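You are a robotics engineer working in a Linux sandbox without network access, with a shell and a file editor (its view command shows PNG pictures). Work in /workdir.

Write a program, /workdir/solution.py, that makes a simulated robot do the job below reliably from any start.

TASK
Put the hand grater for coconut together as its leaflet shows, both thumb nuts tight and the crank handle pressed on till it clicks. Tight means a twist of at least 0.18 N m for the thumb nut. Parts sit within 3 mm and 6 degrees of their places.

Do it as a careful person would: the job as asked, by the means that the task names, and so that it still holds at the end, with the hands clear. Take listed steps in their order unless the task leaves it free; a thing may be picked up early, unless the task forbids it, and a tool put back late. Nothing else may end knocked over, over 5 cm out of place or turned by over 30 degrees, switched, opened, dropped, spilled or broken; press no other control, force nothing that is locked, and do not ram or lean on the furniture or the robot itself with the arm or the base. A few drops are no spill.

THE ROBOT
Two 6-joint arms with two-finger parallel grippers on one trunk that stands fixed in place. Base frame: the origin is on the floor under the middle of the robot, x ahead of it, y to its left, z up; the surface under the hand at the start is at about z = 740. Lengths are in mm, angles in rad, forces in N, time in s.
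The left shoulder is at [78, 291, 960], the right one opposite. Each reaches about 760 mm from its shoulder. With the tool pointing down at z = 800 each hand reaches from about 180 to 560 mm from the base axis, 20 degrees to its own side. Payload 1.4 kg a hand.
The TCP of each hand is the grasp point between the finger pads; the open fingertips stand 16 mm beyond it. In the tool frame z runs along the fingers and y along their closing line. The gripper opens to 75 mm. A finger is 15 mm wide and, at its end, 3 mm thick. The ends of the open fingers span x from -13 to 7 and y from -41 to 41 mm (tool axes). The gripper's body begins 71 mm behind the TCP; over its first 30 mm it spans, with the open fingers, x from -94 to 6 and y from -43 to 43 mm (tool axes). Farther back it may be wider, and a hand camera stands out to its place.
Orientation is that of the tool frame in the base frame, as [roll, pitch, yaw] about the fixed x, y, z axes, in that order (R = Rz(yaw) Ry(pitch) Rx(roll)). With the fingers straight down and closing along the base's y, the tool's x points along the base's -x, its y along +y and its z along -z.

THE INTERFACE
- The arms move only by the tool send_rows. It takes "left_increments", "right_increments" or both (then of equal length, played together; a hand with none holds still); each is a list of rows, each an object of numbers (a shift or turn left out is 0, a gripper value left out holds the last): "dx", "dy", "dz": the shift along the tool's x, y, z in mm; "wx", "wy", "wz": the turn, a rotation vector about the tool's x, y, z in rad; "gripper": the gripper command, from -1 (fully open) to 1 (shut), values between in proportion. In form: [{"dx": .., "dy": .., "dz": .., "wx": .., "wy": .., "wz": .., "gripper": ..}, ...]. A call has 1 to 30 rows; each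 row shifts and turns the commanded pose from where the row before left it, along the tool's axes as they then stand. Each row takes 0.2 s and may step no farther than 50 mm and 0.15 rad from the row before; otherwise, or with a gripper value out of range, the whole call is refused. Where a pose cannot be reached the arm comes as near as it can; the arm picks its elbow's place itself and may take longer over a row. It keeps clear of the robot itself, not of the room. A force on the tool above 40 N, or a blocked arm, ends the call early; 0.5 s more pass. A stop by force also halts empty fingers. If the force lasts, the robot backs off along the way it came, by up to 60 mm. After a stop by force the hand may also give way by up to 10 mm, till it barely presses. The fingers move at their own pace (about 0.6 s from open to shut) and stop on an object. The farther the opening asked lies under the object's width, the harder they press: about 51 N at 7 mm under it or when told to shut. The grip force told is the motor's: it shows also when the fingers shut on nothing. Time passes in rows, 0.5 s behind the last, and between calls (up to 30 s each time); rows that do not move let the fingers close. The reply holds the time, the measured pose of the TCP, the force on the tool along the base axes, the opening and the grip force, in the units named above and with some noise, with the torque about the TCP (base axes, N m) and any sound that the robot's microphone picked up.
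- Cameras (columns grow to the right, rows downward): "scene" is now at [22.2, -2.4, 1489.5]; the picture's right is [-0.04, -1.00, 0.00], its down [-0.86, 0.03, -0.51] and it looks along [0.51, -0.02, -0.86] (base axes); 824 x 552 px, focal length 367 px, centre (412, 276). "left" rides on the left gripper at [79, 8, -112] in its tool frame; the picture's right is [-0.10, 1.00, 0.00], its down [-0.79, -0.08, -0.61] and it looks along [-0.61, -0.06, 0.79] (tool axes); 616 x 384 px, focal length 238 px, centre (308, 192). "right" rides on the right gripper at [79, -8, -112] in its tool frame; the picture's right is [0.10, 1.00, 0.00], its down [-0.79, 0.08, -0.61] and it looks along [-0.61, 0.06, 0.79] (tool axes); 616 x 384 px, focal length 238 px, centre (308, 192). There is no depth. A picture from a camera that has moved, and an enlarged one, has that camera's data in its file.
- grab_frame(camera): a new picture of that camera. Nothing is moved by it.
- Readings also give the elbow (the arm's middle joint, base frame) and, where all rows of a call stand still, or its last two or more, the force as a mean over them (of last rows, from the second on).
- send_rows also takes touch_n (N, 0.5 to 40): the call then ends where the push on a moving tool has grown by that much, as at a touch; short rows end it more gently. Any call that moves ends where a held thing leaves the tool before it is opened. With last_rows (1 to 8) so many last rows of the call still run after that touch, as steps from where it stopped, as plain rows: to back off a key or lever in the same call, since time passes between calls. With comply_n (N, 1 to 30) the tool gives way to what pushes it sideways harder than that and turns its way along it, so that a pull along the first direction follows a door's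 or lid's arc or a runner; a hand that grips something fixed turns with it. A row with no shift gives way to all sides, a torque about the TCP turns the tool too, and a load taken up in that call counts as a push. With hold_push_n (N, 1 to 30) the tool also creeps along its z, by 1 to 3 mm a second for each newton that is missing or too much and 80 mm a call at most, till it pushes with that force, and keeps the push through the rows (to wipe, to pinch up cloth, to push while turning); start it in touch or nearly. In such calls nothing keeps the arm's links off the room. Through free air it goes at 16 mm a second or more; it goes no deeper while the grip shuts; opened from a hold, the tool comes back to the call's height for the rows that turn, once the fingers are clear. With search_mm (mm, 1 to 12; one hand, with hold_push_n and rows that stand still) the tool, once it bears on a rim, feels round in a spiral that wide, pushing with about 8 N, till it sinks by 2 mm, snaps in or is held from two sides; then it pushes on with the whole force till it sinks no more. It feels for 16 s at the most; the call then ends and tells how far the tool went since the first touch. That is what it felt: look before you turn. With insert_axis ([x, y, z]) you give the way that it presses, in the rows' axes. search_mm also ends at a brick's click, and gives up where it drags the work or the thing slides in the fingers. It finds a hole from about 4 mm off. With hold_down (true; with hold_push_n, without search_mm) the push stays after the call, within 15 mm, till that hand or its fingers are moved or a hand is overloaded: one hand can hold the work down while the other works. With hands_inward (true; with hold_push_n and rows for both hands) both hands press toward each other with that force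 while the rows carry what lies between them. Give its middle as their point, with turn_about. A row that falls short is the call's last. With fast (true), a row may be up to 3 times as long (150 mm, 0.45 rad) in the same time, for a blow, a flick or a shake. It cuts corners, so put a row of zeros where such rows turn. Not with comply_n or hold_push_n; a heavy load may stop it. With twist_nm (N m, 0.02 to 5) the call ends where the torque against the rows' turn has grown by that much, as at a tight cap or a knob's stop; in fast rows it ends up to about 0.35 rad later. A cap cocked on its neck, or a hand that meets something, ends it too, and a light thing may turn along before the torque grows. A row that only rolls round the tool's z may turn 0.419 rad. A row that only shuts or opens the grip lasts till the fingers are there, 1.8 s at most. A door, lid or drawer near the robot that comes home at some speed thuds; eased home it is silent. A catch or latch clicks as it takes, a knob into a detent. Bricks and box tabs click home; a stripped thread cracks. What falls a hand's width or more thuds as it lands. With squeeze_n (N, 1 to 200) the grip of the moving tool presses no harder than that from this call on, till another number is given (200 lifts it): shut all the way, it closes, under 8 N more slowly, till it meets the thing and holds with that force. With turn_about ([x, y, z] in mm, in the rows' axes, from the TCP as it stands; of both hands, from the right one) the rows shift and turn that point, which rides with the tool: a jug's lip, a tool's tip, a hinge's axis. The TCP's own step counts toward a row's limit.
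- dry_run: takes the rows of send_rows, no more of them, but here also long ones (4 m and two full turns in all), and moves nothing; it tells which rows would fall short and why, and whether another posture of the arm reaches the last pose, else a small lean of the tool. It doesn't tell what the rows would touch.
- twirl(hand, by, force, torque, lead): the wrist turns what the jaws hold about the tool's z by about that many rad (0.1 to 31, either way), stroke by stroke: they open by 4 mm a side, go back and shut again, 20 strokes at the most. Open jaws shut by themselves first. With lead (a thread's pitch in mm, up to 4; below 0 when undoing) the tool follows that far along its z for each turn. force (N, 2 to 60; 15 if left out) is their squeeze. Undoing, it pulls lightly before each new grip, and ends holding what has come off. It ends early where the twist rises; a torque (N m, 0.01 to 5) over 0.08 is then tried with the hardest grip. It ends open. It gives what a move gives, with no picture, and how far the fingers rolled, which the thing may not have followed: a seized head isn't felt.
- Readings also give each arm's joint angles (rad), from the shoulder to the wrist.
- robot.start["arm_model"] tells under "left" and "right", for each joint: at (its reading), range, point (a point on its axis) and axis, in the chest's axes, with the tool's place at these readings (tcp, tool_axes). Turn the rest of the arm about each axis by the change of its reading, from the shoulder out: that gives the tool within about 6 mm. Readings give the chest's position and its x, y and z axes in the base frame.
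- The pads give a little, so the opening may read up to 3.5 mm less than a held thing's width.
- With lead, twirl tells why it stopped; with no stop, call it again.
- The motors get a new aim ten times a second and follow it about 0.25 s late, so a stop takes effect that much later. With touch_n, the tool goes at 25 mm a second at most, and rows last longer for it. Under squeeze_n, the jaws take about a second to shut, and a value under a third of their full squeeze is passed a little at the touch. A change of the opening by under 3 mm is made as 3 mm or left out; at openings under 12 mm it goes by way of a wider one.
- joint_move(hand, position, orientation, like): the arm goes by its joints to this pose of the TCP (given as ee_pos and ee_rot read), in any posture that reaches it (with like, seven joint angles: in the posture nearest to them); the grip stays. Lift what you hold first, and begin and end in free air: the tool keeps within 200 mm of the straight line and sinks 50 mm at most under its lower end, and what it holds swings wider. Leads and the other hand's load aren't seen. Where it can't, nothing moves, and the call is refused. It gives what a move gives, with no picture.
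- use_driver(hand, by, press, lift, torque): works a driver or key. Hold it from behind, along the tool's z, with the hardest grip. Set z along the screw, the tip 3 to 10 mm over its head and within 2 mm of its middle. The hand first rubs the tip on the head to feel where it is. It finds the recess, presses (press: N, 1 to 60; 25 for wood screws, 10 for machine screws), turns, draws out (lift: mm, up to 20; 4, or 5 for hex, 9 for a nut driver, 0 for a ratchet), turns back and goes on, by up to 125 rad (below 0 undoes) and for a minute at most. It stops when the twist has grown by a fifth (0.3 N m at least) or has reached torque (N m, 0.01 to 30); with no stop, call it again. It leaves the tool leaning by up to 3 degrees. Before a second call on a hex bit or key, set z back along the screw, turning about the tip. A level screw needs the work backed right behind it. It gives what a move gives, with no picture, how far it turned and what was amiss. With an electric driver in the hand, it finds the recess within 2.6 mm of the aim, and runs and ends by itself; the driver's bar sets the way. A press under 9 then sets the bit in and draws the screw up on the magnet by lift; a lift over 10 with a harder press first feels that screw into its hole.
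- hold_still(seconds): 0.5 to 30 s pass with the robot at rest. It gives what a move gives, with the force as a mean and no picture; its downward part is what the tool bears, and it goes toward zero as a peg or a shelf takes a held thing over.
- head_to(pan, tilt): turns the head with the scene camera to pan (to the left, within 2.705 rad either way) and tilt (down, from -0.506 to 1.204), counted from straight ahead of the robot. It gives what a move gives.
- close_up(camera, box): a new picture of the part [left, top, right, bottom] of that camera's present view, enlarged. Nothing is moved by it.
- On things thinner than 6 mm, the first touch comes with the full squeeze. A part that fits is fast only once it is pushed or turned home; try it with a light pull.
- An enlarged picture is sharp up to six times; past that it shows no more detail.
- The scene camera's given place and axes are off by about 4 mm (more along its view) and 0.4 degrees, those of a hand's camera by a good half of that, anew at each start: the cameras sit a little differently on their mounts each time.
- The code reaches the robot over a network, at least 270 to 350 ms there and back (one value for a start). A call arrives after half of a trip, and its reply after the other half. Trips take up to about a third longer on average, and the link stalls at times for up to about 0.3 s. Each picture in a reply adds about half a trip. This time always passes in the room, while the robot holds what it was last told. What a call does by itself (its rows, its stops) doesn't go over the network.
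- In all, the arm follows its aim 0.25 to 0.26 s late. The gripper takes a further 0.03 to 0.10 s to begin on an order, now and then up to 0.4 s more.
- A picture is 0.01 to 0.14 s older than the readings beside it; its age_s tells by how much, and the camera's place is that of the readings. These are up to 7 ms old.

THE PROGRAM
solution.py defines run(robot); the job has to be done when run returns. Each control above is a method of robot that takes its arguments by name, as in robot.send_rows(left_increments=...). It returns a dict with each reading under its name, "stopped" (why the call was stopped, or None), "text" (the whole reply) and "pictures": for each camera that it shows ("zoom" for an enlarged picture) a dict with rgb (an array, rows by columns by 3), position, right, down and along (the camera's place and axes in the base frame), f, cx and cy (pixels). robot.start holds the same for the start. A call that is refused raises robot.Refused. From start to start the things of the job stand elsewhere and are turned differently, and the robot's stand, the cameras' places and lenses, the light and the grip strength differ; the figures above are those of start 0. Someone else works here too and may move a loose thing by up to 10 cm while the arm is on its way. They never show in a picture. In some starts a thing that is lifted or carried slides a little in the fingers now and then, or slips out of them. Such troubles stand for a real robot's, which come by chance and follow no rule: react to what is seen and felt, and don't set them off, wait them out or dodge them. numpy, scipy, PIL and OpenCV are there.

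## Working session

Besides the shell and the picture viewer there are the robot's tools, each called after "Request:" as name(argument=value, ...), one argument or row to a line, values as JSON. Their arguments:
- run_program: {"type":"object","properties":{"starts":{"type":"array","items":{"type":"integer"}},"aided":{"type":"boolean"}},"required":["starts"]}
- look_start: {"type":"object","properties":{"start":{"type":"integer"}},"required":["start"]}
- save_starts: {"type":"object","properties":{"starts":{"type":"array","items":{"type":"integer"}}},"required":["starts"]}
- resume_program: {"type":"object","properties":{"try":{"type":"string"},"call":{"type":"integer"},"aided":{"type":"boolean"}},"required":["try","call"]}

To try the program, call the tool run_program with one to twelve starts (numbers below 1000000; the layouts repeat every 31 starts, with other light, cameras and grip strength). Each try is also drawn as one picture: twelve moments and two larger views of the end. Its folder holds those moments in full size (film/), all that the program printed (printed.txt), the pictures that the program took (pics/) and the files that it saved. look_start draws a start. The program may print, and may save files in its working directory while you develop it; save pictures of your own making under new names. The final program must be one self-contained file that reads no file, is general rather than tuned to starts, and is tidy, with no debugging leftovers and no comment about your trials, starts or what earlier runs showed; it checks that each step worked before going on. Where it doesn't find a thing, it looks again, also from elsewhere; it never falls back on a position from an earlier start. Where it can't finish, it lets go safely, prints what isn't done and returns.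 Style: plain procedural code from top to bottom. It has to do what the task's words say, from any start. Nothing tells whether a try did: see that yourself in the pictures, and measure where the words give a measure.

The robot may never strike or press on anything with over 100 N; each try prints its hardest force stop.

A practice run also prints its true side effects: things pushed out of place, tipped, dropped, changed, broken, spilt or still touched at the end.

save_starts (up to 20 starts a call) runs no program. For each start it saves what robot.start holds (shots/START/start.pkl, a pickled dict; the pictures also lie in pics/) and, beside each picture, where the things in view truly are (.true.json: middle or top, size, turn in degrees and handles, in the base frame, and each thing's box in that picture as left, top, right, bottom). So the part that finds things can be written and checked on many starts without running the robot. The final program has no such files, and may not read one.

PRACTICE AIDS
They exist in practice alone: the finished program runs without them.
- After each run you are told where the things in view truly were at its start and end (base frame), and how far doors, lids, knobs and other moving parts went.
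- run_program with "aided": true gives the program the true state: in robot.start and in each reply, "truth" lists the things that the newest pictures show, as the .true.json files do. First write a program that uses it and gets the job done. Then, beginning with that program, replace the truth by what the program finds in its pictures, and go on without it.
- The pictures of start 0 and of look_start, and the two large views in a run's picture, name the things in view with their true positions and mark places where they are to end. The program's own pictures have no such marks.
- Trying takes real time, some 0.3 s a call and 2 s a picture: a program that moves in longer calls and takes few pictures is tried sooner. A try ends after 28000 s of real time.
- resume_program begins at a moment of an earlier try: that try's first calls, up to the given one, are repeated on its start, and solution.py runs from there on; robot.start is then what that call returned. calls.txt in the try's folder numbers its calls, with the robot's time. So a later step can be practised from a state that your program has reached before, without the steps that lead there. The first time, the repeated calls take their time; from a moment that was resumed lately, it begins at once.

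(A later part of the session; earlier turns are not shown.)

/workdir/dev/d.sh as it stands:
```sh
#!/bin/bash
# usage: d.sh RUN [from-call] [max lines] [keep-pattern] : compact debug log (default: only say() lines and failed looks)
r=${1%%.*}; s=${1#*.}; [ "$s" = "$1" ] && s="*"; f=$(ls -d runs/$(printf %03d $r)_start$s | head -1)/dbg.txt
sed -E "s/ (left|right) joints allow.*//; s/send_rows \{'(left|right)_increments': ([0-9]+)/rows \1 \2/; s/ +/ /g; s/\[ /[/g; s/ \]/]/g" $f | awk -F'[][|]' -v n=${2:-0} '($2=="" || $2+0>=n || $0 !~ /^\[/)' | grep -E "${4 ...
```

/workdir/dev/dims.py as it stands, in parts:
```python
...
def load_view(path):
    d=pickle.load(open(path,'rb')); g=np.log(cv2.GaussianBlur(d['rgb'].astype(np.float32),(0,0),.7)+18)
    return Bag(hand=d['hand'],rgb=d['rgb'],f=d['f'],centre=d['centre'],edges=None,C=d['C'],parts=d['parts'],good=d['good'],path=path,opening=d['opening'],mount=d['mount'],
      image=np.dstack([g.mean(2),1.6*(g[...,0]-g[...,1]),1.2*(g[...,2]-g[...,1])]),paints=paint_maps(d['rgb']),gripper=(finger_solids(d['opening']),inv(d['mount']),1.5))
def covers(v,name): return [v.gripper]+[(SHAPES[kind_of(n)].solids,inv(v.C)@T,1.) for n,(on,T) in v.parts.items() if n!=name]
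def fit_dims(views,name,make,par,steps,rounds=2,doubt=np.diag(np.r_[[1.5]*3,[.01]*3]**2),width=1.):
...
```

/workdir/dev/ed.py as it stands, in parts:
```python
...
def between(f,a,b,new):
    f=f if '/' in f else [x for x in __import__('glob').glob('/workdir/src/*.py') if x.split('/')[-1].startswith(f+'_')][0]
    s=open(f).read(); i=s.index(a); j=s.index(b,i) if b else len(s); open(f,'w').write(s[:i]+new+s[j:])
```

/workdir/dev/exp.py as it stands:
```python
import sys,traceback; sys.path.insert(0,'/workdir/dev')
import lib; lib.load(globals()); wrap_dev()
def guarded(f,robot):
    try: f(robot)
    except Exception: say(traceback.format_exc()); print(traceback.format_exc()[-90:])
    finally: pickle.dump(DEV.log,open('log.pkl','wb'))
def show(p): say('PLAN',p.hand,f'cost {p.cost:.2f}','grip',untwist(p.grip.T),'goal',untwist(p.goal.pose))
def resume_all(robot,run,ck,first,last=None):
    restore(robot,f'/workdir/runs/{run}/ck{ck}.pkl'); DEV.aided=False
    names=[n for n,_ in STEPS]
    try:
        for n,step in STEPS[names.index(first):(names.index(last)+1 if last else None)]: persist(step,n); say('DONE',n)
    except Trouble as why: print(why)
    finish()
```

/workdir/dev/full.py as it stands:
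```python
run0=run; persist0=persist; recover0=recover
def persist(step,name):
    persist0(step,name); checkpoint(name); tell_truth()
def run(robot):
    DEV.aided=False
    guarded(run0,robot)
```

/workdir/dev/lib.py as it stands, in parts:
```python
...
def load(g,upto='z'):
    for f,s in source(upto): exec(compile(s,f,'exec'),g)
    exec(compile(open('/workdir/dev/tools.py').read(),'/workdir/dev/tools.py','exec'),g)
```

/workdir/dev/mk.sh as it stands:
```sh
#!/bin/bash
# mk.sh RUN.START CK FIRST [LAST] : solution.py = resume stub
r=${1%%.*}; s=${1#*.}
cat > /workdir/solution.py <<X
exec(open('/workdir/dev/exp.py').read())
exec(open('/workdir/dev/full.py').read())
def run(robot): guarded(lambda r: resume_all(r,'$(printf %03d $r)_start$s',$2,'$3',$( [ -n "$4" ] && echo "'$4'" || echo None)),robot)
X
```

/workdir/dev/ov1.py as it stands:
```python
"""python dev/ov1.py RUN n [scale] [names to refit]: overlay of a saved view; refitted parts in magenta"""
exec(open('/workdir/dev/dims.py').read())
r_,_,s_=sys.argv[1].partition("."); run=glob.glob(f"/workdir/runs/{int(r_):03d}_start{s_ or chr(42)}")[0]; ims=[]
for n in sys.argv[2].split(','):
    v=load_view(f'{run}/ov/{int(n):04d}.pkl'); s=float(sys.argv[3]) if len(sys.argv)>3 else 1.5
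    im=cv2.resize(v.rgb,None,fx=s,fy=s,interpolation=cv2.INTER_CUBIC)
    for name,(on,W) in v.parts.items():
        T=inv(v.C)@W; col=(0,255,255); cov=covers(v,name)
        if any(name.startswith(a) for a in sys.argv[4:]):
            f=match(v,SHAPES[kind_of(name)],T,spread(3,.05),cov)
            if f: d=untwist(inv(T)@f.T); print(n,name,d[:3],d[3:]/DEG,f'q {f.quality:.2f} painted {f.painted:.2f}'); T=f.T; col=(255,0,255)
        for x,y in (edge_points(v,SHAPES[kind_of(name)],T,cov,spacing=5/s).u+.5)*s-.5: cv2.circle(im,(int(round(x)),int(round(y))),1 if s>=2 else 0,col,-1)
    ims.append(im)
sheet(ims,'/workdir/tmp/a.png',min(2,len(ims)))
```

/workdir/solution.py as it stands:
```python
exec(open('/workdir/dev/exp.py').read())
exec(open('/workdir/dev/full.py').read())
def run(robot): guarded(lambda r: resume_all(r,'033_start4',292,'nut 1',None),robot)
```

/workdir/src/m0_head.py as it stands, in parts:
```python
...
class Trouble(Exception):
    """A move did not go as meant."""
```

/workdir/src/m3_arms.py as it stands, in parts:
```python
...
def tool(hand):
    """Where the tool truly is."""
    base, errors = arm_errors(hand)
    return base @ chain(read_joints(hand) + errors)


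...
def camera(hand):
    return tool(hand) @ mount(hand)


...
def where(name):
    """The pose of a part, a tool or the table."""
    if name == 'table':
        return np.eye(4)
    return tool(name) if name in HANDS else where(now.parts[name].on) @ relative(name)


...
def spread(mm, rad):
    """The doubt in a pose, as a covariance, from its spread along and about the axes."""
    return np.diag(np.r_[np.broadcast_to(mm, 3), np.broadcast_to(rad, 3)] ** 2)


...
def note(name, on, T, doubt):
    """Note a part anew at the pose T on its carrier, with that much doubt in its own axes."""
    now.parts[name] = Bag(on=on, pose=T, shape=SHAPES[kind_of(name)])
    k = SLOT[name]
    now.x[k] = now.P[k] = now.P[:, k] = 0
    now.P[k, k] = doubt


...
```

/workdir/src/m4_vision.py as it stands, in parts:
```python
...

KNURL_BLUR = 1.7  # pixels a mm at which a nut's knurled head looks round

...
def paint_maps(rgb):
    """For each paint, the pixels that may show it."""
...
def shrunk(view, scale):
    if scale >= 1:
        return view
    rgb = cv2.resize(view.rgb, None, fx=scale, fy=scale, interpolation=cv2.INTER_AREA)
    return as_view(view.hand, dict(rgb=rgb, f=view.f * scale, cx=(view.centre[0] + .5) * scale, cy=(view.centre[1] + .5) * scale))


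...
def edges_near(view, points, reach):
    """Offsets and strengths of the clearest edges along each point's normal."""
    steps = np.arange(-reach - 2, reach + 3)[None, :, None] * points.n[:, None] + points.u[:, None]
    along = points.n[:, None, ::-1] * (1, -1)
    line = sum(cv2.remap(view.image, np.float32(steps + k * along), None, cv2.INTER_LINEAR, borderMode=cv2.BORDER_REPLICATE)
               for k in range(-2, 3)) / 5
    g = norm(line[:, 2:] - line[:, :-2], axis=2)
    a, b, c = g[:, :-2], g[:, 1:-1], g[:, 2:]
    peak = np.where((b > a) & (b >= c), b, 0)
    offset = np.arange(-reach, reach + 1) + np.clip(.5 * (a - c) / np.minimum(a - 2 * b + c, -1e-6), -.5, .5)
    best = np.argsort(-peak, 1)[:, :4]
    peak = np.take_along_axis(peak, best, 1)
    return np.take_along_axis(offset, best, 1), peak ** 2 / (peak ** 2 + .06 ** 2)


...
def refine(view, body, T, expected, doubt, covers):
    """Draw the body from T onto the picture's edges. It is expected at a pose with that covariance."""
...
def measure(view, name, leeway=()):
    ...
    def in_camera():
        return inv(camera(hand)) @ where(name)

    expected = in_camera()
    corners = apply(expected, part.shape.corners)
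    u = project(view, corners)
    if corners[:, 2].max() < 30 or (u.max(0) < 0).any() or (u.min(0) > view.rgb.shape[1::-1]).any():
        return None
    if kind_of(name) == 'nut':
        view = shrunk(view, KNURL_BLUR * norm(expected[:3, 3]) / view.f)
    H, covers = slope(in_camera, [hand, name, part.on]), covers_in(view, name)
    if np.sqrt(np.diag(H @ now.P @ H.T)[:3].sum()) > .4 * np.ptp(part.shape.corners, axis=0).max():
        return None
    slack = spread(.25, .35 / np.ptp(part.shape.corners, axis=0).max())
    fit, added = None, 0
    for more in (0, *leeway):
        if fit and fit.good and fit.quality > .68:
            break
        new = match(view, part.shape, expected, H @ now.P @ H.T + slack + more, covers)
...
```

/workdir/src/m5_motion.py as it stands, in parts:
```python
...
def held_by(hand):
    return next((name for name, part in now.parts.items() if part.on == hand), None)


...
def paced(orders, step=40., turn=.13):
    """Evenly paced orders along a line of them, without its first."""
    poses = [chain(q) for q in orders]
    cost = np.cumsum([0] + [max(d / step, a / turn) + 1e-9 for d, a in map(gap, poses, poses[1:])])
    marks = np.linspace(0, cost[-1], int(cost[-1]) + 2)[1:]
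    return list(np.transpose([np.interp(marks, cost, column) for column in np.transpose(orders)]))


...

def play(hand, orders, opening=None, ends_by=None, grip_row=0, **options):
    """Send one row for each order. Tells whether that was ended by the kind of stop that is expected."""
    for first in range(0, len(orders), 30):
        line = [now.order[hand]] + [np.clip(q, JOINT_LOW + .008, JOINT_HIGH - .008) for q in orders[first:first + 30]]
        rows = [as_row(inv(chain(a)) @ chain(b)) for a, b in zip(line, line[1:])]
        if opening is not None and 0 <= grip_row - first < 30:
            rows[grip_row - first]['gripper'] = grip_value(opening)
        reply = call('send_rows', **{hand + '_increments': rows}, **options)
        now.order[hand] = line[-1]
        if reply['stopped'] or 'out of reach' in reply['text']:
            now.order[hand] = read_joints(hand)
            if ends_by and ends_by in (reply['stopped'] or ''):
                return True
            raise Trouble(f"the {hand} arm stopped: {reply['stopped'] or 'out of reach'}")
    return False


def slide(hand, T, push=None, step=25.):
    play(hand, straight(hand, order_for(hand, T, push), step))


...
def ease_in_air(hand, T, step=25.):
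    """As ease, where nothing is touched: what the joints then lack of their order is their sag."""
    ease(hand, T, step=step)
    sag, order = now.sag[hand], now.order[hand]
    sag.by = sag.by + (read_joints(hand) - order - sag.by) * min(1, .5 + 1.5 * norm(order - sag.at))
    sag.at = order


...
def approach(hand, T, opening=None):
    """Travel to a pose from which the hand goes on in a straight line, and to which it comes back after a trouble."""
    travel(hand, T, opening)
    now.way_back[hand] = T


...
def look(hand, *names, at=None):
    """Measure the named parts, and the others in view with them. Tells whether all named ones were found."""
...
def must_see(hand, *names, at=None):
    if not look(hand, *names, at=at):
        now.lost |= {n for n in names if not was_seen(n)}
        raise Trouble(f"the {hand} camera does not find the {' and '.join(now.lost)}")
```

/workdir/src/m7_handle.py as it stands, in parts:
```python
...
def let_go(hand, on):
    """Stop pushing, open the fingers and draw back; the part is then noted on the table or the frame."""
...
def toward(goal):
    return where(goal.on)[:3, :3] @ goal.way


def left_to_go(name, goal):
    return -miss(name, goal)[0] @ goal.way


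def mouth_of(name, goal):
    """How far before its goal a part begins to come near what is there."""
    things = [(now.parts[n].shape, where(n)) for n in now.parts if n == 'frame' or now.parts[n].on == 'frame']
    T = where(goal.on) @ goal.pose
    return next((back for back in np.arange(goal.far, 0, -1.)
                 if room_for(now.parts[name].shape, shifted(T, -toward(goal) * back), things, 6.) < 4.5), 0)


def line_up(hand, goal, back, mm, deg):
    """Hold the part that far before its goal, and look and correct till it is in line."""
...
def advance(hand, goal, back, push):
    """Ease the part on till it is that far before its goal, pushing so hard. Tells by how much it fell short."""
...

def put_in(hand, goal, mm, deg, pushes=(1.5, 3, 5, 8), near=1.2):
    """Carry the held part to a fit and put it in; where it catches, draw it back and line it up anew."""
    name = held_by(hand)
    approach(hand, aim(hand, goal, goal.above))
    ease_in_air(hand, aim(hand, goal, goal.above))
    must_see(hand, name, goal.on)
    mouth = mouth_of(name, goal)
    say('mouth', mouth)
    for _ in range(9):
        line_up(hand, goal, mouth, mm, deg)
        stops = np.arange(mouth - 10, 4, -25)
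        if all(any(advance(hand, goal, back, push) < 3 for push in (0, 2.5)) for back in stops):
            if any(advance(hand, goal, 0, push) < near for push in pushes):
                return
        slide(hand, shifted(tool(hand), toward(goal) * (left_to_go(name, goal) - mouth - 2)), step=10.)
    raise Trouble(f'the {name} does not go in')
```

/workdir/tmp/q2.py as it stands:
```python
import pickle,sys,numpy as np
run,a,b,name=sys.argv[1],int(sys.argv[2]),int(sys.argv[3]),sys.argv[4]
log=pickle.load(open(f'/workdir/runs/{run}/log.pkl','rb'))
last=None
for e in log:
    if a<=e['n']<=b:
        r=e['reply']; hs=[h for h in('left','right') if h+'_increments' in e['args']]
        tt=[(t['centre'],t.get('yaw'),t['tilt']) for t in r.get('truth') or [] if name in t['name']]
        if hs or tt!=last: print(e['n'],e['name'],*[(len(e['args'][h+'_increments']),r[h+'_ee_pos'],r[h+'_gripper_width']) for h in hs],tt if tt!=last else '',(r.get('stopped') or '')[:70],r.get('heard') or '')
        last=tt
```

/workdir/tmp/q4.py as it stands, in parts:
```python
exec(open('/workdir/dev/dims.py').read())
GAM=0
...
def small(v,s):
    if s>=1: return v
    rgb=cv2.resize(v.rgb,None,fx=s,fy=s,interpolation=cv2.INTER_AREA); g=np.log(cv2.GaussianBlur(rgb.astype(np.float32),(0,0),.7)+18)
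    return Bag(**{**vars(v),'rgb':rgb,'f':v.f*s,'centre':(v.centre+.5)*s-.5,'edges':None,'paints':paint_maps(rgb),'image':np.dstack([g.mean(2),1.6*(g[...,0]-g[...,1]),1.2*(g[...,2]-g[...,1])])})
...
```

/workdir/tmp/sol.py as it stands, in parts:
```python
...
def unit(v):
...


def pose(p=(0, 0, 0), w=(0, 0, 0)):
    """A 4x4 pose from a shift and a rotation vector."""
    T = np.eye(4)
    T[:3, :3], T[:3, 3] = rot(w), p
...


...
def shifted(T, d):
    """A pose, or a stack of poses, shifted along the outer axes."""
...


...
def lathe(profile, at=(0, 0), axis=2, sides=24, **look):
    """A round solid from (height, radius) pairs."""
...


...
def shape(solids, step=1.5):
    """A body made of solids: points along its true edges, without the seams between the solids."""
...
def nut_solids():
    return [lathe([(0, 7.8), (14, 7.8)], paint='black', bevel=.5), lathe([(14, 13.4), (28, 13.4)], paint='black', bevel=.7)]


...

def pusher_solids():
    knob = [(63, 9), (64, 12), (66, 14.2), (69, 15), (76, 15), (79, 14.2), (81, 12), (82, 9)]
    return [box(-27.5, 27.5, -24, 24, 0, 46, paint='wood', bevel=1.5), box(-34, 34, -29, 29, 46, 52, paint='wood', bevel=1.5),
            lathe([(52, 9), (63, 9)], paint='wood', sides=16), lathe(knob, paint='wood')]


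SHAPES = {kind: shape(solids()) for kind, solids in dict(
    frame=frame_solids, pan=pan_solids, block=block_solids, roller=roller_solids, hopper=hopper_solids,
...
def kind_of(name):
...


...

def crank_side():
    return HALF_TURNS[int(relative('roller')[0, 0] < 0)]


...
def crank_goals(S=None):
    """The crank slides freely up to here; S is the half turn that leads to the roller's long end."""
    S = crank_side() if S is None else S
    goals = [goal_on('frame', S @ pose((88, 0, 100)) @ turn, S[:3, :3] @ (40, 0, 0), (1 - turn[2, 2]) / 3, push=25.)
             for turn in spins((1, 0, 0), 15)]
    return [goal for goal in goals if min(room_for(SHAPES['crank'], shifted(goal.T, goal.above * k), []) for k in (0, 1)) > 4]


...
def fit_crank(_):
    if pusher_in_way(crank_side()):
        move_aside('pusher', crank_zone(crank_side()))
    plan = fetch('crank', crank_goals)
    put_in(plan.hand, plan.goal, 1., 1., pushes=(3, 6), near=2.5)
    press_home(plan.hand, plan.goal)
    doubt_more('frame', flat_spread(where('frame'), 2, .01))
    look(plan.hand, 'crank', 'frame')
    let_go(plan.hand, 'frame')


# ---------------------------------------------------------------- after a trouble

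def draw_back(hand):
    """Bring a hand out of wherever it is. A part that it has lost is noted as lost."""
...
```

```bash
cd /workdir; cat > tmp/q5.py <<'E'
__name__='x'; exec(open('/workdir/tmp/q4.py').read())
def nut(r1=7.8,r2=13.4,h1=14,h2=28,b2=.7,b1=.5): return shape([lathe([(0, r1), (h1, r1)], paint='black', bevel=b1), lathe([(h1, r2), (h2, r2)], paint='black', bevel=b2)])
def test(body,fin=1.7):
  out=[]
  for run,ns,name,z0 in (('035_start4',(310,),'nut 1',137.),('035_start4',(315,),'nut 1',137.),('035_start4',(364,367),'nut 1',130.5),('035_start4',(388,392,399,403,408,419),'nut 2',144.)):
    r=[]
    for n in ns:
        if not os.path.exists(f'/workdir/runs/{run}/ov/{n:04d}.pkl'): n-=1
        if not os.path.exists(f'/workdir/runs/{run}/ov/{n:04d}.pkl'): continue
        v=load_view(f'/workdir/runs/{run}/ov/{n:04d}.pkl'); H=inv(v.C)@v.parts['hopper'][1]
        fh=refine(v,SHAPES['hopper'],H,H,spread(2,.02),covers(v,'hopper')); F=fh.T@inv(v.parts['hopper'][1])@v.parts['frame'][1]
        T=inv(v.C)@v.parts[name][1]; w=small(v,fin*norm(T[:3,3])/v.f); cov=covers(w,name)
        f=refine(w,body,T,T,spread(6,.005),cov); f=refine(w,body,f.T,f.T,spread(6,.005),cov); P=(inv(F)@f.T)[:3,3]; ray=unit(inv(F)[:3,:3]@f.T[:3,3])
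        r.append((f.quality,(P[2]-z0)/ray[2],ray[2],*np.abs(P[:2])))
    out.append(np.mean(r,0))
  return ' | '.join(str(o) for o in out)
for GAM in (0,1):
  for fin in(1.7,2.2): print(GAM,fin,test(nut(),fin))
GAM=1
for kw in (dict(r2=13.2),dict(r2=13.6),dict(r1=7.6),dict(r1=8.),dict(h2=27.5),dict(h2=28.5),dict(h1=13.5),dict(h1=14.5),dict(b2=.3),dict(b2=1.2)): print(kw,test(nut(**kw)))
E
python tmp/q5.py
```

```text
0 1.7 [ 0.75  2.13 -0.86 61.22 55.1 ] | [ 0.76  2.51 -0.57 62.4  53.58] | nan | [ 0.8   4.46 -0.5  60.21 57.51]
0 2.2 [ 0.72  2.4  -0.86 61.42 55.31] | [ 0.71  3.77 -0.57 63.63 53.02] | nan | [ 0.79  4.03 -0.5  60.1  57.  ]
1 1.7 [ 0.77  0.73 -0.86 60.69 54.97] | [ 0.75  1.12 -0.57 61.21 54.43] | nan | [ 0.79  2.59 -0.51 59.7  55.5 ]
1 2.2 [ 0.73  0.56 -0.86 60.7  54.86] | [ 0.69  1.35 -0.57 61.5  54.3 ] | nan | [ 0.78  2.51 -0.51 59.68 55.38]
{'r2': 13.2} [ 0.78 -0.76 -0.86 59.99 54.49] | [ 0.72 -0.02 -0.57 60.33 55.07] | nan | [ 0.79  2.27 -0.51 59.64 55.13]
{'r2': 13.6} [ 0.77  1.77 -0.86 61.21 55.3 ] | [ 0.77  2.27 -0.57 62.2  53.77] | nan | [ 0.79  2.93 -0.5  59.76 55.9 ]
{'r1': 7.6} [ 0.76  0.11 -0.86 60.33 54.67] | [ 0.75  0.89 -0.57 61.   54.6 ] | nan | [ 0.78  2.17 -0.51 59.59 54.99]
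{'r1': 8.0} [ 0.78  0.8  -0.86 60.78 55.01] | [ 0.74  1.43 -0.57 61.5  54.27] | nan | [ 0.8   3.14 -0.5  59.82 56.13]
{'h2': 27.5} [ 0.8  -0.41 -0.86 60.34 54.77] | [ 0.78 -0.94 -0.57 59.94 55.24] | nan | [ 0.81  0.26 -0.5  59.28 53.61]
{'h2': 28.5} [ 0.76  1.52 -0.86 60.89 54.97] | [ 0.7   2.89 -0.57 62.31 53.69] | nan | [ 0.77  4.99 -0.51 60.15 57.44]
{'h1': 13.5} [ 0.75  0.23 -0.86 60.53 54.58] | [ 0.71  1.3  -0.57 61.57 54.17] | nan | [ 0.75  3.13 -0.5  59.87 56.25]
{'h1': 14.5} [ 0.78  0.32 -0.86 60.51 54.77] | [ 0.76  0.6  -0.58 60.61 54.8 ] | nan | [ 0.81  2.03 -0.51 59.52 54.67]
{'b2': 0.3} [ 0.77  1.5  -0.86 61.   55.18] | [ 0.73  2.22 -0.57 62.08 53.93] | nan | [ 0.78  3.28 -0.5  59.83 56.19]
{'b2': 1.2} [ 0.77 -0.95 -0.86 59.96 54.36] | [ 0.76  0.13 -0.57 60.46 54.92] | nan | [ 0.8   1.73 -0.51 59.51 54.64]
numpy/_core/fromnumeric.py:3860: RuntimeWarning: Mean of empty slice.
  return _methods._mean(a, axis=axis, dtype=dtype,
numpy/_core/_methods.py:144: RuntimeWarning: invalid value encountered in scalar divide
  ret = ret.dtype.type(ret / rcount)
```

```bash
cd /workdir; python - <<'E'
import sys; sys.path.insert(0,'dev'); from ed import *
sub('m4','''    a, b, c = g[:, :-2], g[:, 1:-1], g[:, 2:]
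    peak = np.where((b > a) & (b >= c), b, 0)''','''    # An edge's strength is a ratio of brightness, but its place is where the plain brightness is steepest.
    steep = g * np.exp((line[:, 2:, 0] + line[:, :-2, 0]) / 2)
    a, b, c = steep[:, :-2], steep[:, 1:-1], steep[:, 2:]
    peak = np.where((b > a) & (b >= c), g[:, 1:-1], 0)''')
sub('m2','(28, 13.4)','(27.6, 13.4)')
sub('m7','things, 6.) < 4.5), 0)','things, 8.) < 6), 0)')
between('m7','def put_in(',None,'''def put_in(hand, goal, mm, deg, pushes=(1.5, 3, 5, 8), near=1.2):
    """Carry the held part to a fit and put it in.

    Where it catches, draw it back and line it up anew, also a little nearer or farther: the camera judges that worst.
    """
    name = held_by(hand)
    approach(hand, aim(hand, goal, goal.above))
    ease_in_air(hand, aim(hand, goal, goal.above))
    must_see(hand, name, goal.on)
    mouth = mouth_of(name, goal)
    sight = goal.pose[:3, 3] - (inv(where(goal.on)) @ camera(hand))[:3, 3]
    farther = unit(sight - goal.way * (sight @ goal.way))
    say('mouth', mouth)
    for aside in (0, 0, 1.5, -1.5, 0, 3, -3, 1.5, -1.5):
        mark = Bag(**{**vars(goal), 'pose': shifted(goal.pose, farther * aside)})
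        line_up(hand, mark, mouth, mm, deg)
        stops = np.arange(mouth - 11, 4, -25)
        if all(any(advance(hand, mark, back, push) < 3 for push in (0, 2.5)) for back in stops):
            if any(advance(hand, mark, 0, push) < near for push in pushes):
                return
        slide(hand, shifted(tool(hand), toward(goal) * (left_to_go(name, goal) - mouth - 2)), step=10.)
    raise Trouble(f'the {name} does not go in')
''')
E
dev/mk.sh 35.4 368 "nut 2"; ls runs/035_start4/ck*; head -3 runs/035_start4/calls.txt; wc -l runs/035_start4/calls.txt; sed -n '367,370p' runs/035_start4/calls.txt
```

```text
runs/035_start4/ck368.pkl
1 2.6 s send_rows
2 4.5 s send_rows
3 4.8 s grab_frame
1031 runs/035_start4/calls.txt
367 751.7 s send_rows
368 753.1 s send_rows
369 757.5 s send_rows
370 757.9 s close_up
```

Request:
resume_program(
  try="035_start4",
  call=368,
  aided=true,
)

```text
start 4: the program ran to its end; ended at 1673 s after 436 calls; force stops 0; side effects: none; picture: runs/036_start4/film.png
truly, at the start (base frame, mm): grater frame middle [551.0, -235.0, 812.0], turned -90.0 degrees; catch pan middle [345.0, -13.0, 758.0], turned 84.0 degrees; bearing block middle [302.0, -106.0, 762.0], turned 96.0 degrees; bearing block middle [350.0, -297.0, 762.0], turned -176.0 degrees; pinned roller middle [415.0, -227.0, 763.0], turned -176.0 degrees; feed hopper middle [538.0, -32.0, 765.0], turned -172.0 degrees; wooden pusher middle [463.0, -446.0, 781.0], turned -94.0 degrees; crank handle middle [366.0, -415.0, 753.0], turned -1.0 degrees; thumb nut middle [325.0, -168.0, 754.0], turned 88.0 degrees; thumb nut middle [334.0, -519.0, 754.0], turned 137.0 degrees; coconut milk brick middle [343.0, -620.0, 758.0], turned 2.0 degrees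; pandan paste box middle [438.0, -615.0, 757.0], turned -87.0 degrees; shipping label middle [553.0, -610.0, 815.0], turned -90.0 degrees; flour box middle [363.0, -710.0, 760.0], turned 0.0 degrees
truly, at the end (base frame, mm): grater frame middle [551.0, -235.0, 812.0], turned -90.0 degrees; catch pan middle [550.0, -236.0, 776.0], turned 88.0 degrees; bearing block middle [551.0, -295.0, 844.0], turned 90.0 degrees; bearing block middle [551.0, -175.0, 844.0], turned 90.0 degrees; pinned roller middle [551.0, -248.0, 840.0], turned -180.0 degrees; feed hopper middle [550.0, -235.0, 893.0], turned 90.0 degrees; wooden pusher middle [374.0, -272.0, 781.0], turned -1.0 degrees; crank handle middle [547.0, -356.0, 813.0], turned 180.0 degrees; thumb nut middle [496.0, -175.0, 885.0], turned 118.0 degrees; thumb nut middle [605.0, -295.0, 885.0], turned 47.0 degrees; coconut milk brick middle [343.0, -620.0, 758.0], turned 2.0 degrees; pandan paste box middle [438.0, -615.0, 757.0], turned -87.0 degrees; flour box middle [363.0, -710.0, 760.0], turned 0.0 degrees; shipping label middle [553.0, -610.0, 815.0], turned -90.0 degrees
truly, parts that move: brown carton left bottom flap turns from 90 (shut) to 0 (open) degrees: 0 at the start, 0 to 0 on the way, 0 at the end; brown carton left wall turns from 90 (shut) to 0 (open) degrees: 2 at the start, 2 to 2 on the way, 2 at the end; brown carton front bottom flap turns from 90 (shut) to 0 (open) degrees: 0 at the start, 0 to 0 on the way, 0 at the end; brown carton left top flap turns from 90 (shut) to 0 (open) degrees: 0 at the start, 0 to 0 on the way, 0 at the end; light switch rocker turns from -7 (shut) to 7 (open) degrees: 7 at the start, 7 to 7 on the way, 7 at the end
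nut 2: send_rows was refused: row 2 steps farther than a row can; nothing moved
pusher: the right camera does not find the pusher
pusher: the right camera does not find the pusher
pusher: the right camera does not find the pusher
pusher: the right camera does not find the pusher
pusher: the right camera does not find the pusher
pusher: the right camera does not find the pusher
the pusher could not be fitted
```

```bash
cd /workdir; dev/d.sh 36 368 70 "TROU|PLAN|MOVE|line|mouth|advance|STROKE|stroke|DONE|TRUTH|press|REFU" | cut -c1-250
```

```text
[368|753] PLAN nut 2 right 1.41 [-1.22 -1.22 20. -1.01 2.44 0.27] [-60. -55. 137. -0. -0. -2.62]
[382|779] mouth 11.0
[384|783] line up [1.04 0.01 9.31] [0.28 -0.3 0.19]
[386|786] line up [0.1 -0.66 9.44] [0.14 -0.03 0.03]
[388|790] advance 0 1 [-0.66 -1.32 -0.17] [-0.31 0.13 -0.06]
[391|795] STROKES right 270 215 [-5.23 0. 27.56 0. 2.62 0.]
[452|964] REFUSED send_rows was refused: row 2 steps farther than a row can; nothing moved
[453|964] TROUBLE nut 2 send_rows was refused: row 2 steps farther than a row can; nothing moved
[456|969] STROKES right 270 220 [-5.23 0. 27.56 0. 2.62 0.]
[497|1084] stroke 788 47 False True 131.3711512383469 [0.08, 0.06, -0.03]
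[501|1095] stroke 835 11 True True 131.24538378216835 [-0.13, 0.0, -0.01]
[503|1098] TRUTH frame [550.0, -235.0, 812.0] -90.0 | pan [1. 0. 36.] y178 t0 | block [60. 1. 104.] y180 t0 | block [-59. 0. 104.] y180 t0 | roller [16. 0. 100.] y-90 t90 | hopper [0. 0. 153.] y180 t0 | nut [-60. -54. 14
[503|1098] DONE nut 2
[503|1098] MOVE pusher right 0.87 [1.93 -0.52 73. 3.11 -0.41 0.] [360. -280. 3.14]
[524|1134] PLAN crank right 1.48 [21.7 7. -26. 1.21 -1.21 1.21] [-88. 0. 100. 0. 2.72 1.57]
[538|1156] mouth 24.0
[540|1160] line up [-24.14 1.11 -1.64] [-0.02 -0.22 0.1]
[542|1164] line up [-23.58 -0.38 0.46] [-0.03 -0.17 0.25]
[544|1167] advance 13.0 0 [-17.75 1.39 0.41] [0.1 0.4 -0.28]
[546|1171] advance 13.0 2.5 [-2.9 2.18 2.33] [0.61 -1.9 1.94]
[548|1175] advance 0 3 [-0.18 2.22 1.39] [0.17 -0.16 0.83]
[549|1180] pressed 22 snap
[553|1185] TRUTH frame [550.0, -235.0, 812.0] -90.0 | pan [1. 0. 36.] y178 t0 | block [60. 1. 104.] y180 t0 | block [-60. 1. 104.] y180 t0 | roller [13. 1. 100.] y-90 t90 | hopper [0. 0. 153.] y180 t0 | crank [121. -3. 7
[553|1185] DONE crank
[553|1185] PLAN pusher right 1.38 [0.45 -1.67 72. -2.19 1.68 0.59] [0. 0. 4. 0. 0. 0.]
[567|1212] mouth 52.0
[569|1216] line up [-0.43 0.56 53.9] [-0.03 0.29 -0.08]
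[571|1220] advance 41.0 0 [-0.56 0.06 40.81] [-0.47 -0.14 0.16]
[573|1224] TROUBLE pusher the right camera does not find the pusher
[583|1246] PLAN pusher right 1.37 [0.45 -1.67 72. -2.19 1.68 0.59] [0. 0. 4. 0. 0. 0.]
[599|1276] mouth 52.0
[601|1280] line up [-1.21 0.18 50.94] [-0.09 0.28 -0.05]
[603|1283] line up [0.44 -0.06 51.1] [-0.12 0.01 0.08]
[605|1287] advance 41.0 0 [-0.3 -0.23 41.91] [-0.53 -0.33 0.26]
[607|1291] advance 16.0 0 [-0.26 -0.19 14.67] [-0.47 -0.26 0.14]
[609|1295] advance 0 1.5 [-0.21 -1.29 1.3] [-0.19 0.35 0.07]
[611|1299] advance 0 3 [-0.26 -1.24 1.31] [-0.05 0.16 -0.14]
[613|1303] advance 0 5 [-0.45 -1.23 1.29] [-0.04 0.14 -0.3]
[615|1307] advance 0 8 [-0.41 -1.67 1.44] [-0.19 0.02 -0.03]
[618|1313] line up [-1.37 0.25 50.3] [0.37 0.33 0.06]
[620|1317] line up [0.36 0.11 51.24] [-0.17 0.02 -0.11]
[622|1321] advance 41.0 0 [0.51 -0.57 39.1] [-0.52 -0.36 -0.03]
[624|1325] advance 16.0 0 [0.72 -0.52 15.71] [0.13 -0.04 0.07]
[626|1329] TROUBLE pusher the right camera does not find the pusher
[636|1351] PLAN pusher right 1.35 [0.45 -1.67 72. -2.19 1.68 0.59] [0. 0. 4. 0. 0. 0.]
[644|1364] TROUBLE pusher the right camera does not find the pusher
[649|1373] PLAN pusher right 1.36 [0. 1.73 72. 1.93 1.93 -0.52] [0. 0. 4. 0. 0. 3.14]
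[663|1400] mouth 51.0
[665|1404] line up [0.36 0.35 50.21] [0.11 -0.53 -0.37]
[667|1408] advance 40.0 0 [0.47 -0.34 39.65] [-0.82 -0.28 0.08]
[669|1412] advance 15.0 0 [0.3 -0.84 14.6] [-0.54 -0.17 0.05]
[671|1416] advance 0 1.5 [-0.19 0.7 1.37] [-0.45 0.55 1.66]
[673|1420] TROUBLE pusher the right camera does not find the pusher
[683|1442] PLAN pusher right 1.34 [0. 1.73 72. 1.93 1.93 -0.52] [0. 0. 4. 0. 0. 3.14]
[699|1473] mouth 51.0
[701|1477] line up [1.01 -3.63 50.36] [-2.33 -0.52 0.06]
[703|1480] line up [-0.78 -2.9 50.1] [-1.66 0.01 -0.]
[705|1484] line up [0.49 -0.33 50.61] [0.41 -0.06 -0.07]
[707|1488] advance 40.0 0 [0.33 4.91 44.15] [2.49 -0.23 -0.15]
[709|1491] advance 40.0 2.5 [0.61 1.8 44.21] [-0.48 -0.25 0.05]
[712|1496] line up [-0.38 -1.22 49.37] [-0.23 -0.1 0.06]
[714|1500] line up [0.97 1.39 49.38] [0.66 -0.21 0.02]
[716|1504] line up [-0.95 0.07 52.78] [0.04 0.1 0.1]
[718|1508] advance 40.0 0 [-0.18 2.19 44.13] [0.7 -0.12 -0.06]
[720|1511] advance 40.0 2.5 [0.05 1.91 43.84] [0.55 -0.21 0.05]
[723|1516] line up [1.22 0.11 50.2] [0.45 -0.22 -0.24]
[725|1520] line up [0.41 0.08 51.81] [-0.34 -0.01 0.13]
[727|1524] advance 40.0 0 [-0.3 4.08 44.49] [2.22 -0. -0.05]
[729|1527] advance 40.0 2.5 [-0.21 5.06 44.73] [1.89 -0.14 -0.01]
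[732|1532] line up [-0.08 -3.17 49.43] [-2.31 -0.01 -0.27]
```

```bash
cd /workdir; dev/d.sh 36 554 22 "look" | cut -c1-150;  python dev/ov1.py 36 557,569,573,611,626,644 1.1
```

```text
[555|1190] look right ('pusher',) ok=True f=724 1.3s corr 2.9mm 0.53deg fra 118/83/93/0.9 pus 405/60/100/2.0
[557|1192] look right ('pusher',) ok=True f=572 1.5s corr 0.4mm 0.11deg fra 155/81/83/0.5 pus 416/60/100/0.7
[559|1196] look right ('pusher',) ok=True f=520 1.3s corr 0.5mm 0.10deg fra 160/80/76/0.4 pus 421/59/99/0.9
[564|1203] look right ('pusher',) ok=True f=479 1.4s corr 0.2mm 0.06deg fra 197/81/85/0.4 pus 377/59/97/1.3
[567|1212] look right ('pusher', 'hopper') ok=True f=409 1.6s corr 1.5mm 0.35deg fra 13/87/100/0.3 hop 328/78/99/0.9 pan 48/85/96/0.3 rol 28/85/100/0.
[569|1216] look right ('pusher', 'hopper') ok=True f=409 1.4s corr 0.9mm 0.14deg fra 12/86/100/0.4 hop 326/77/100/1.0 pan 48/81/98/0.3 rol 28/84/100/0
[571|1220] look right ('pusher', 'hopper') ok=True f=408 1.5s corr 0.7mm 0.06deg hop 347/77/100/0.6 pus 307/60/95/1.1 cra 104/28/6/1.2! nut1 81/68/98/
[573|1224] look right ('pusher', 'hopper') ok=False f=409 1.5s corr 1.0mm 0.22deg hop 374/76/99/1.0 pus 262/58/93/1.0! cra 97/43/20/1.4! nut1 79/71/10
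[576|1229] look right ('pusher',) ok=False f=480 1.4s corr 1.0mm 0.19deg hop 274/77/100/0.9 pan 55/83/98/0.8 rol 25/86/100/0.3 pus 378/54/93/1.6! cra 
[583|1246] look right ('pusher',) ok=True f=720 1.0s corr 3.3mm 0.33deg fra 144/84/100/0.6 pus 314/74/100/3.2
[585|1250] look right ('pusher',) ok=True f=720 1.1s corr 2.1mm 0.22deg fra 137/83/97/0.9 pus 375/61/100/2.7
[587|1252] look right ('pusher',) ok=True f=576 1.1s corr 0.8mm 0.29deg fra 193/81/83/0.6 pan 15/65/60/0.2 pus 412/59/99/1.6
[589|1256] look right ('pusher',) ok=True f=520 1.6s corr 0.5mm 0.18deg fra 196/80/81/0.6 pan 16/61/75/0.5 pus 417/60/99/0.7
[591|1259] look right ('pusher',) ok=True f=517 1.3s corr 0.2mm 0.08deg fra 197/79/78/0.6 pan 18/69/67/0.5 pus 418/59/99/0.5
[596|1267] look right ('pusher',) ok=True f=479 1.4s corr 0.5mm 0.09deg fra 233/81/91/0.5 pan 24/64/75/0.6 pus 376/59/97/1.1
[599|1276] look right ('pusher', 'hopper') ok=True f=408 1.5s corr 1.4mm 0.32deg hop 318/79/99/0.6 pan 47/83/94/0.4 rol 27/83/100/0.3 pus 347/59/95/1.
[601|1280] look right ('pusher', 'hopper') ok=True f=407 1.4s corr 0.2mm 0.09deg hop 325/79/99/0.3 pus 348/59/94/0.6 cra 85/33/4/1.5! nut1 68/70/100/1
[603|1283] look right ('pusher', 'hopper') ok=True f=407 1.4s corr 0.4mm 0.13deg hop 325/78/99/0.9 pus 347/61/95/0.5 cra 79/29/0/2.3! nut1 72/71/100/1
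[605|1287] look right ('pusher', 'hopper') ok=True f=408 1.6s corr 0.2mm 0.04deg hop 340/78/99/0.2 pus 307/60/94/1.0 cra 88/28/1/1.0! nut1 86/71/95/0.
[607|1291] look right ('pusher', 'hopper') ok=True f=407 1.8s corr 0.9mm 0.28deg hop 385/76/97/0.9 pus 261/60/92/0.9 cra 61/52/34/1.7! nut1 89/73/100/
[609|1295] look right ('pusher', 'hopper') ok=True f=408 1.5s corr 0.6mm 0.19deg fra 27/81/100/0.6 hop 286/70/99/0.9 rol 12/86/50/0.2 pus 242/59/92/0.
[611|1299] look right ('pusher', 'hopper') ok=True f=408 1.6s corr 1.0mm 0.13deg fra 24/77/92/0.9 hop 286/70/99/1.4 pus 240/61/93/0.3 cra 96/53/31/2.6
```

View /workdir/tmp/a.png

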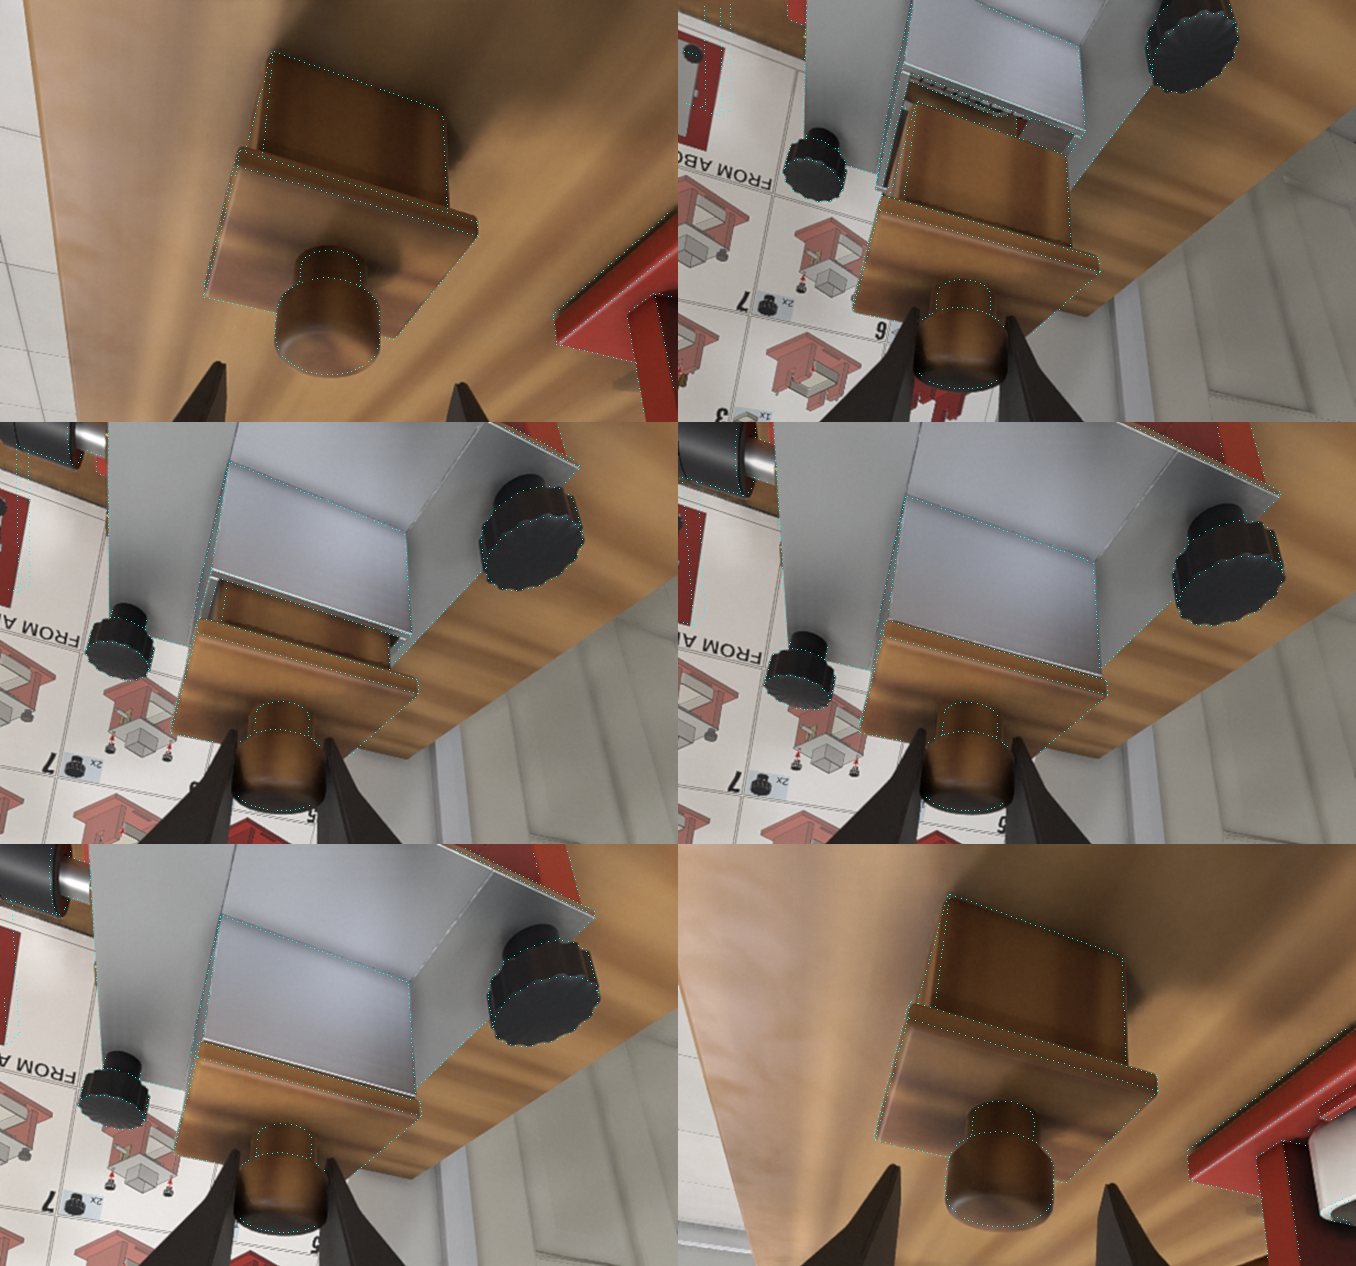

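```bash
cd /workdir; cat >> dev/dims.py <<'E'
def small(v,s):
    if s>=1: return v
    rgb=cv2.resize(v.rgb,None,fx=s,fy=s,interpolation=cv2.INTER_AREA); g=np.log(cv2.GaussianBlur(rgb.astype(np.float32),(0,0),.7)+18)
    return Bag(**{**vars(v),'rgb':rgb,'f':v.f*s,'centre':(v.centre+.5)*s-.5,'edges':None,'paints':paint_maps(rgb),'image':np.dstack([g.mean(2),1.6*(g[...,0]-g[...,1]),1.2*(g[...,2]-g[...,1])])})
E
cat > tmp/q6.py <<'E'
exec(open('/workdir/dev/dims.py').read())
V=[load_view(f'/workdir/runs/036_start4/ov/{n:04d}.pkl') for n in (505,507,509,555,557,564,567,569,573,583,611,626,644,663) if os.path.exists(f'/workdir/runs/036_start4/ov/{n:04d}.pkl')]
V+=[load_view(f) for f in ('/workdir/runs/033_start1/ov/0287.pkl',)]
def make(bx,by,h,cx,cy,t,bv,cv_,rn,k0,k1,rk,fl):
    a=np.linspace(0,np.pi/2,4); knob=[(k0+fl-fl*np.cos(x),rk-fl+fl*np.sin(x)) for x in a]+[(k1-fl+fl*np.sin(x),rk-fl+fl*np.cos(x)) for x in a]
    return [box(-bx,bx,-by,by,0,h,paint='wood',bevel=bv),box(-cx,cx,-cy,cy,h,h+t,paint='wood',bevel=cv_),lathe([(h+t,rn),(k0,rn)],paint='wood',sides=16),lathe(knob,paint='wood')]
par=dict(bx=27.5,by=24,h=46,cx=34,cy=29,t=6,bv=1.5,cv_=1.5,rn=9,k0=63,k1=82,rk=15,fl=5)
d=(-1,-.5,0,.5,1)
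W=[small(v,2.4*norm((inv(v.C)@v.parts['pusher'][1])[:3,3])/v.f) for v in V]
import io,contextlib
buf=io.StringIO()
with contextlib.redirect_stdout(buf): par,Ts=fit_dims(W,'pusher',make,par,{k:d for k in par},rounds=3,doubt=spread(1.,.01))
print('\n'.join(buf.getvalue().split('\n')[-14:]).replace("'",'')); print(par)
for body in (SHAPES['pusher'],shape(make(**par))):
  for fin in (9,2.4,1.7,1.3):
    q=[]
    for v,T in zip(V,Ts):
        w=small(v,fin*norm(T[:3,3])/v.f); q.append(refine(w,body,T,T,spread(1.5,.02),covers(w,'pusher')).quality)
    print(fin,np.array(q))
E
time python tmp/q6.py
```

```text
bx [26.5:0.564, 27.0:0.574, 27.5:0.605, 28.0:0.597, 28.5:0.583]
by [23.0:0.552, 23.5:0.582, 24.0:0.605, 24.5:0.585, 25.0:0.569]
h [45.0:0.454, 45.5:0.537, 46.0:0.605, 46.5:0.502, 47.0:0.420]
cx [33.0:0.550, 33.5:0.582, 34.0:0.605, 34.5:0.553, 35.0:0.493]
cy [28.0:0.466, 28.5:0.517, 29.0:0.605, 29.5:0.503, 30.0:0.421]
t [5.0:0.517, 5.5:0.559, 6.0:0.605, 6.5:0.554, 7.0:0.497]
bv [0.5:0.578, 1.0:0.598, 1.5:0.605, 2.0:0.594, 2.5:0.572]
cv_ [-0.5:0.545, 0.0:0.592, 0.5:0.605, 1.0:0.581, 1.5:0.543]
rn [9.5:0.585, 10.0:0.595, 10.5:0.605, 11.0:0.595, 11.5:0.580]
k0 [63.5:0.594, 64.0:0.598, 64.5:0.605, 65.0:0.601, 65.5:0.591]
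k1 [81.5:0.569, 82.0:0.581, 82.5:0.605, 83.0:0.599, 83.5:0.579]
rk [14.0:0.547, 14.5:0.574, 15.0:0.605, 15.5:0.584, 16.0:0.554]
fl [3.5:0.597, 4.0:0.605, 4.5:0.605, 5.0:0.595, 5.5:0.579]

{'bx': 27.5, 'by': 24, 'h': 46, 'cx': 34, 'cy': 29, 't': 6, 'bv': 1.5, 'cv_': 0.5, 'rn': 10.5, 'k0': 64.5, 'k1': 82.5, 'rk': 15, 'fl': 4.5}
9 [0.74 0.72 0.69 0.6  0.61 0.59 0.61 0.58 0.57 0.74 0.58 0.55 0.57 0.59 0.7 ]
2.4 [0.74 0.71 0.69 0.6  0.58 0.59 0.61 0.58 0.57 0.74 0.58 0.55 0.57 0.59 0.71]
1.7 [0.73 0.73 0.72 0.65 0.59 0.59 0.64 0.65 0.64 0.75 0.67 0.66 0.59 0.67 0.78]
1.3 [0.73 0.76 0.74 0.68 0.67 0.66 0.7  0.71 0.7  0.79 0.73 0.71 0.69 0.75 0.8 ]
9 [0.72 0.68 0.64 0.64 0.66 0.65 0.73 0.72 0.72 0.72 0.77 0.71 0.65 0.69 0.76]
2.4 [0.72 0.68 0.67 0.64 0.66 0.66 0.73 0.72 0.72 0.72 0.77 0.71 0.66 0.69 0.76]
1.7 [0.7  0.73 0.73 0.63 0.67 0.67 0.75 0.74 0.76 0.74 0.79 0.77 0.68 0.72 0.79]
1.3 [0.72 0.74 0.75 0.71 0.74 0.73 0.74 0.74 0.78 0.79 0.81 0.81 0.75 0.76 0.79]
real	0m13.332s
user	0m13.671s
sys	0m0.092s
```

```bash
cd /workdir; python tmp/q2.py 036_start4 607 616 pusher | cut -c1-150; python tmp/q2.py 036_start4 547 556 crank | cut -c1-150; python - <<'E'
import sys; sys.path.insert(0,'dev'); from ed import *
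between('m2','def pusher_solids','SHAPES =','''def pusher_solids():
    knob = [(64.5, 10.5), (65.1, 12.8), (66.8, 14.4), (69, 15), (78, 15), (80.2, 14.4), (81.9, 12.8), (82.5, 10.5)]
    return [box(-27.5, 27.5, -24, 24, 0, 46, paint='wood', bevel=1.5), box(-34, 34, -29, 29, 46, 52, paint='wood', bevel=.5),
            lathe([(52, 10.5), (64.5, 10.5)], paint='wood', sides=16), lathe(knob, paint='wood')]


''')
sub('m4','''KNURL_BLUR = 1.7  # pixels a mm at which a nut's knurled head looks round''','''FINEST = dict(nut=1.7, pusher=1.4)  # pixels a mm at which knurled and rounded edges still look plain''')
sub('m4','''    if kind_of(name) == 'nut':
        view = shrunk(view, KNURL_BLUR * norm(expected[:3, 3]) / view.f)
''','''    view = shrunk(view, FINEST.get(kind_of(name), np.inf) * norm(expected[:3, 3]) / view.f)
''')
between('m5','def play(','        rows = [as_row','''def play(hand, orders, opening=None, ends_by=None, grip_row=0, **options):
    """Send a row for each order, or more for a long step. Tells whether that was ended by the kind of stop that is expected."""
    orders = [now.order[hand]] + [np.clip(q, JOINT_LOW + .008, JOINT_HIGH - .008) for q in orders]
    orders = [q for pair in zip(orders, orders[1:]) for q in paced(pair, 48., .145)]
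    for first in range(0, len(orders), 30):
        line = [now.order[hand]] + orders[first:first + 30]
''')
sub('m8','''    look(plan.hand, 'crank', 'frame')
    let_go(plan.hand, 'frame')
''','''    look(plan.hand, 'crank', 'frame')
    now.heard = ''
    let_go(plan.hand, 'frame')
    note('crank', 'frame', crank_side() @ pose((CRANK_HOME, 0, 100)), spread(1.5, (.2, .02, .02)))
    if 'thud' in now.heard:
        must_see(plan.hand, 'crank')
''')
sub('m8','''def crank_side():''','''CRANK_LOOSE, CRANK_HOME = 88., 86.5


def crank_side():''')
sub('m8','S @ pose((88, 0, 100)) @ turn','S @ pose((CRANK_LOOSE, 0, 100)) @ turn')
E
```

```text
607 close_up [([550.0, -234.0, 928.0], 90.0, 1)]  
608 send_rows (11, [546.6, -235.4, 949.6], 28.6) [([549.0, -235.0, 915.0], 90.0, 0)]  
610 send_rows (10, [546.2, -234.2, 949.0], 28.6) [([549.0, -235.0, 915.0], 89.0, 0)]  
612 send_rows (10, [546.1, -233.9, 948.5], 28.6) [([549.0, -234.0, 915.0], 89.0, 0)]  
614 send_rows (11, [545.7, -234.1, 947.7], 28.6) [([548.0, -234.0, 915.0], 90.0, 0)]  
616 send_rows (10, [547.1, -235.2, 1000.2], 28.6) [([549.0, -235.0, 965.0], 90.0, 0)]  
547 send_rows (11, [569.3, -341.3, 863.6], 5.7) [([574.0, -357.0, 853.0], 0.0, 90)]  
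549 send_rows (15, [570.1, -340.3, 863.8], 5.7) [([574.0, -355.0, 853.0], 0.0, 90)]  snap
551 send_rows (1, [569.4, -341.8, 864.0], 5.7)   
552 send_rows (1, [569.8, -341.5, 864.4], 16.7) [([549.0, -356.0, 813.0], 180.0, 90)]  
553 send_rows (4, [557.3, -340.5, 890.4], 16.7) [([547.0, -356.0, 813.0], 180.0, 90)]  
554 send_rows (18, [339.1, -251.1, 925.2], 53.7)   
556 send_rows (3, [344.6, -252.5, 855.8], 53.7)   
```

```bash
cd /workdir; ls runs/036_start4/film; python -c "
import json;d=json.load(open('shots/4/pics/'+sorted(__import__('os').listdir('shots/4/pics'))[0].split('.')[0]+'.true.json'));print(d.keys());print([t for t in d['things'] if 'pusher' in t['name'] or 'hopper' in t['name']]);print({k:v for k,v in d.items() if k!='things'})"
```

```text
00_505s.png
01_563s.png
02_628s.png
03_702s.png
04_779s.png
05_868s.png
06_1018s.png
07_1131s.png
08_1256s.png
09_1397s.png
10_1552s.png
11_1673s.png
dict_keys(['time_s', 'things'])
[{'name': 'feed hopper', 'centre': [538.0, -32.0, 765.0], 'size': [140.0, 136.0, 50.0], 'yaw': -172.0, 'tilt': 0, 'foot_top_z': [740.0, 790.0], 'box': [105, 185, 195, 249]}, {'name': 'wooden pusher', 'centre': [463.0, -446.0, 781.0], 'size': [68.0, 58.0, 82.0], 'yaw': -94.0, 'tilt': 0, 'foot_top_z': [740.0, 822.0]}]
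{'time_s': 0.0}
```

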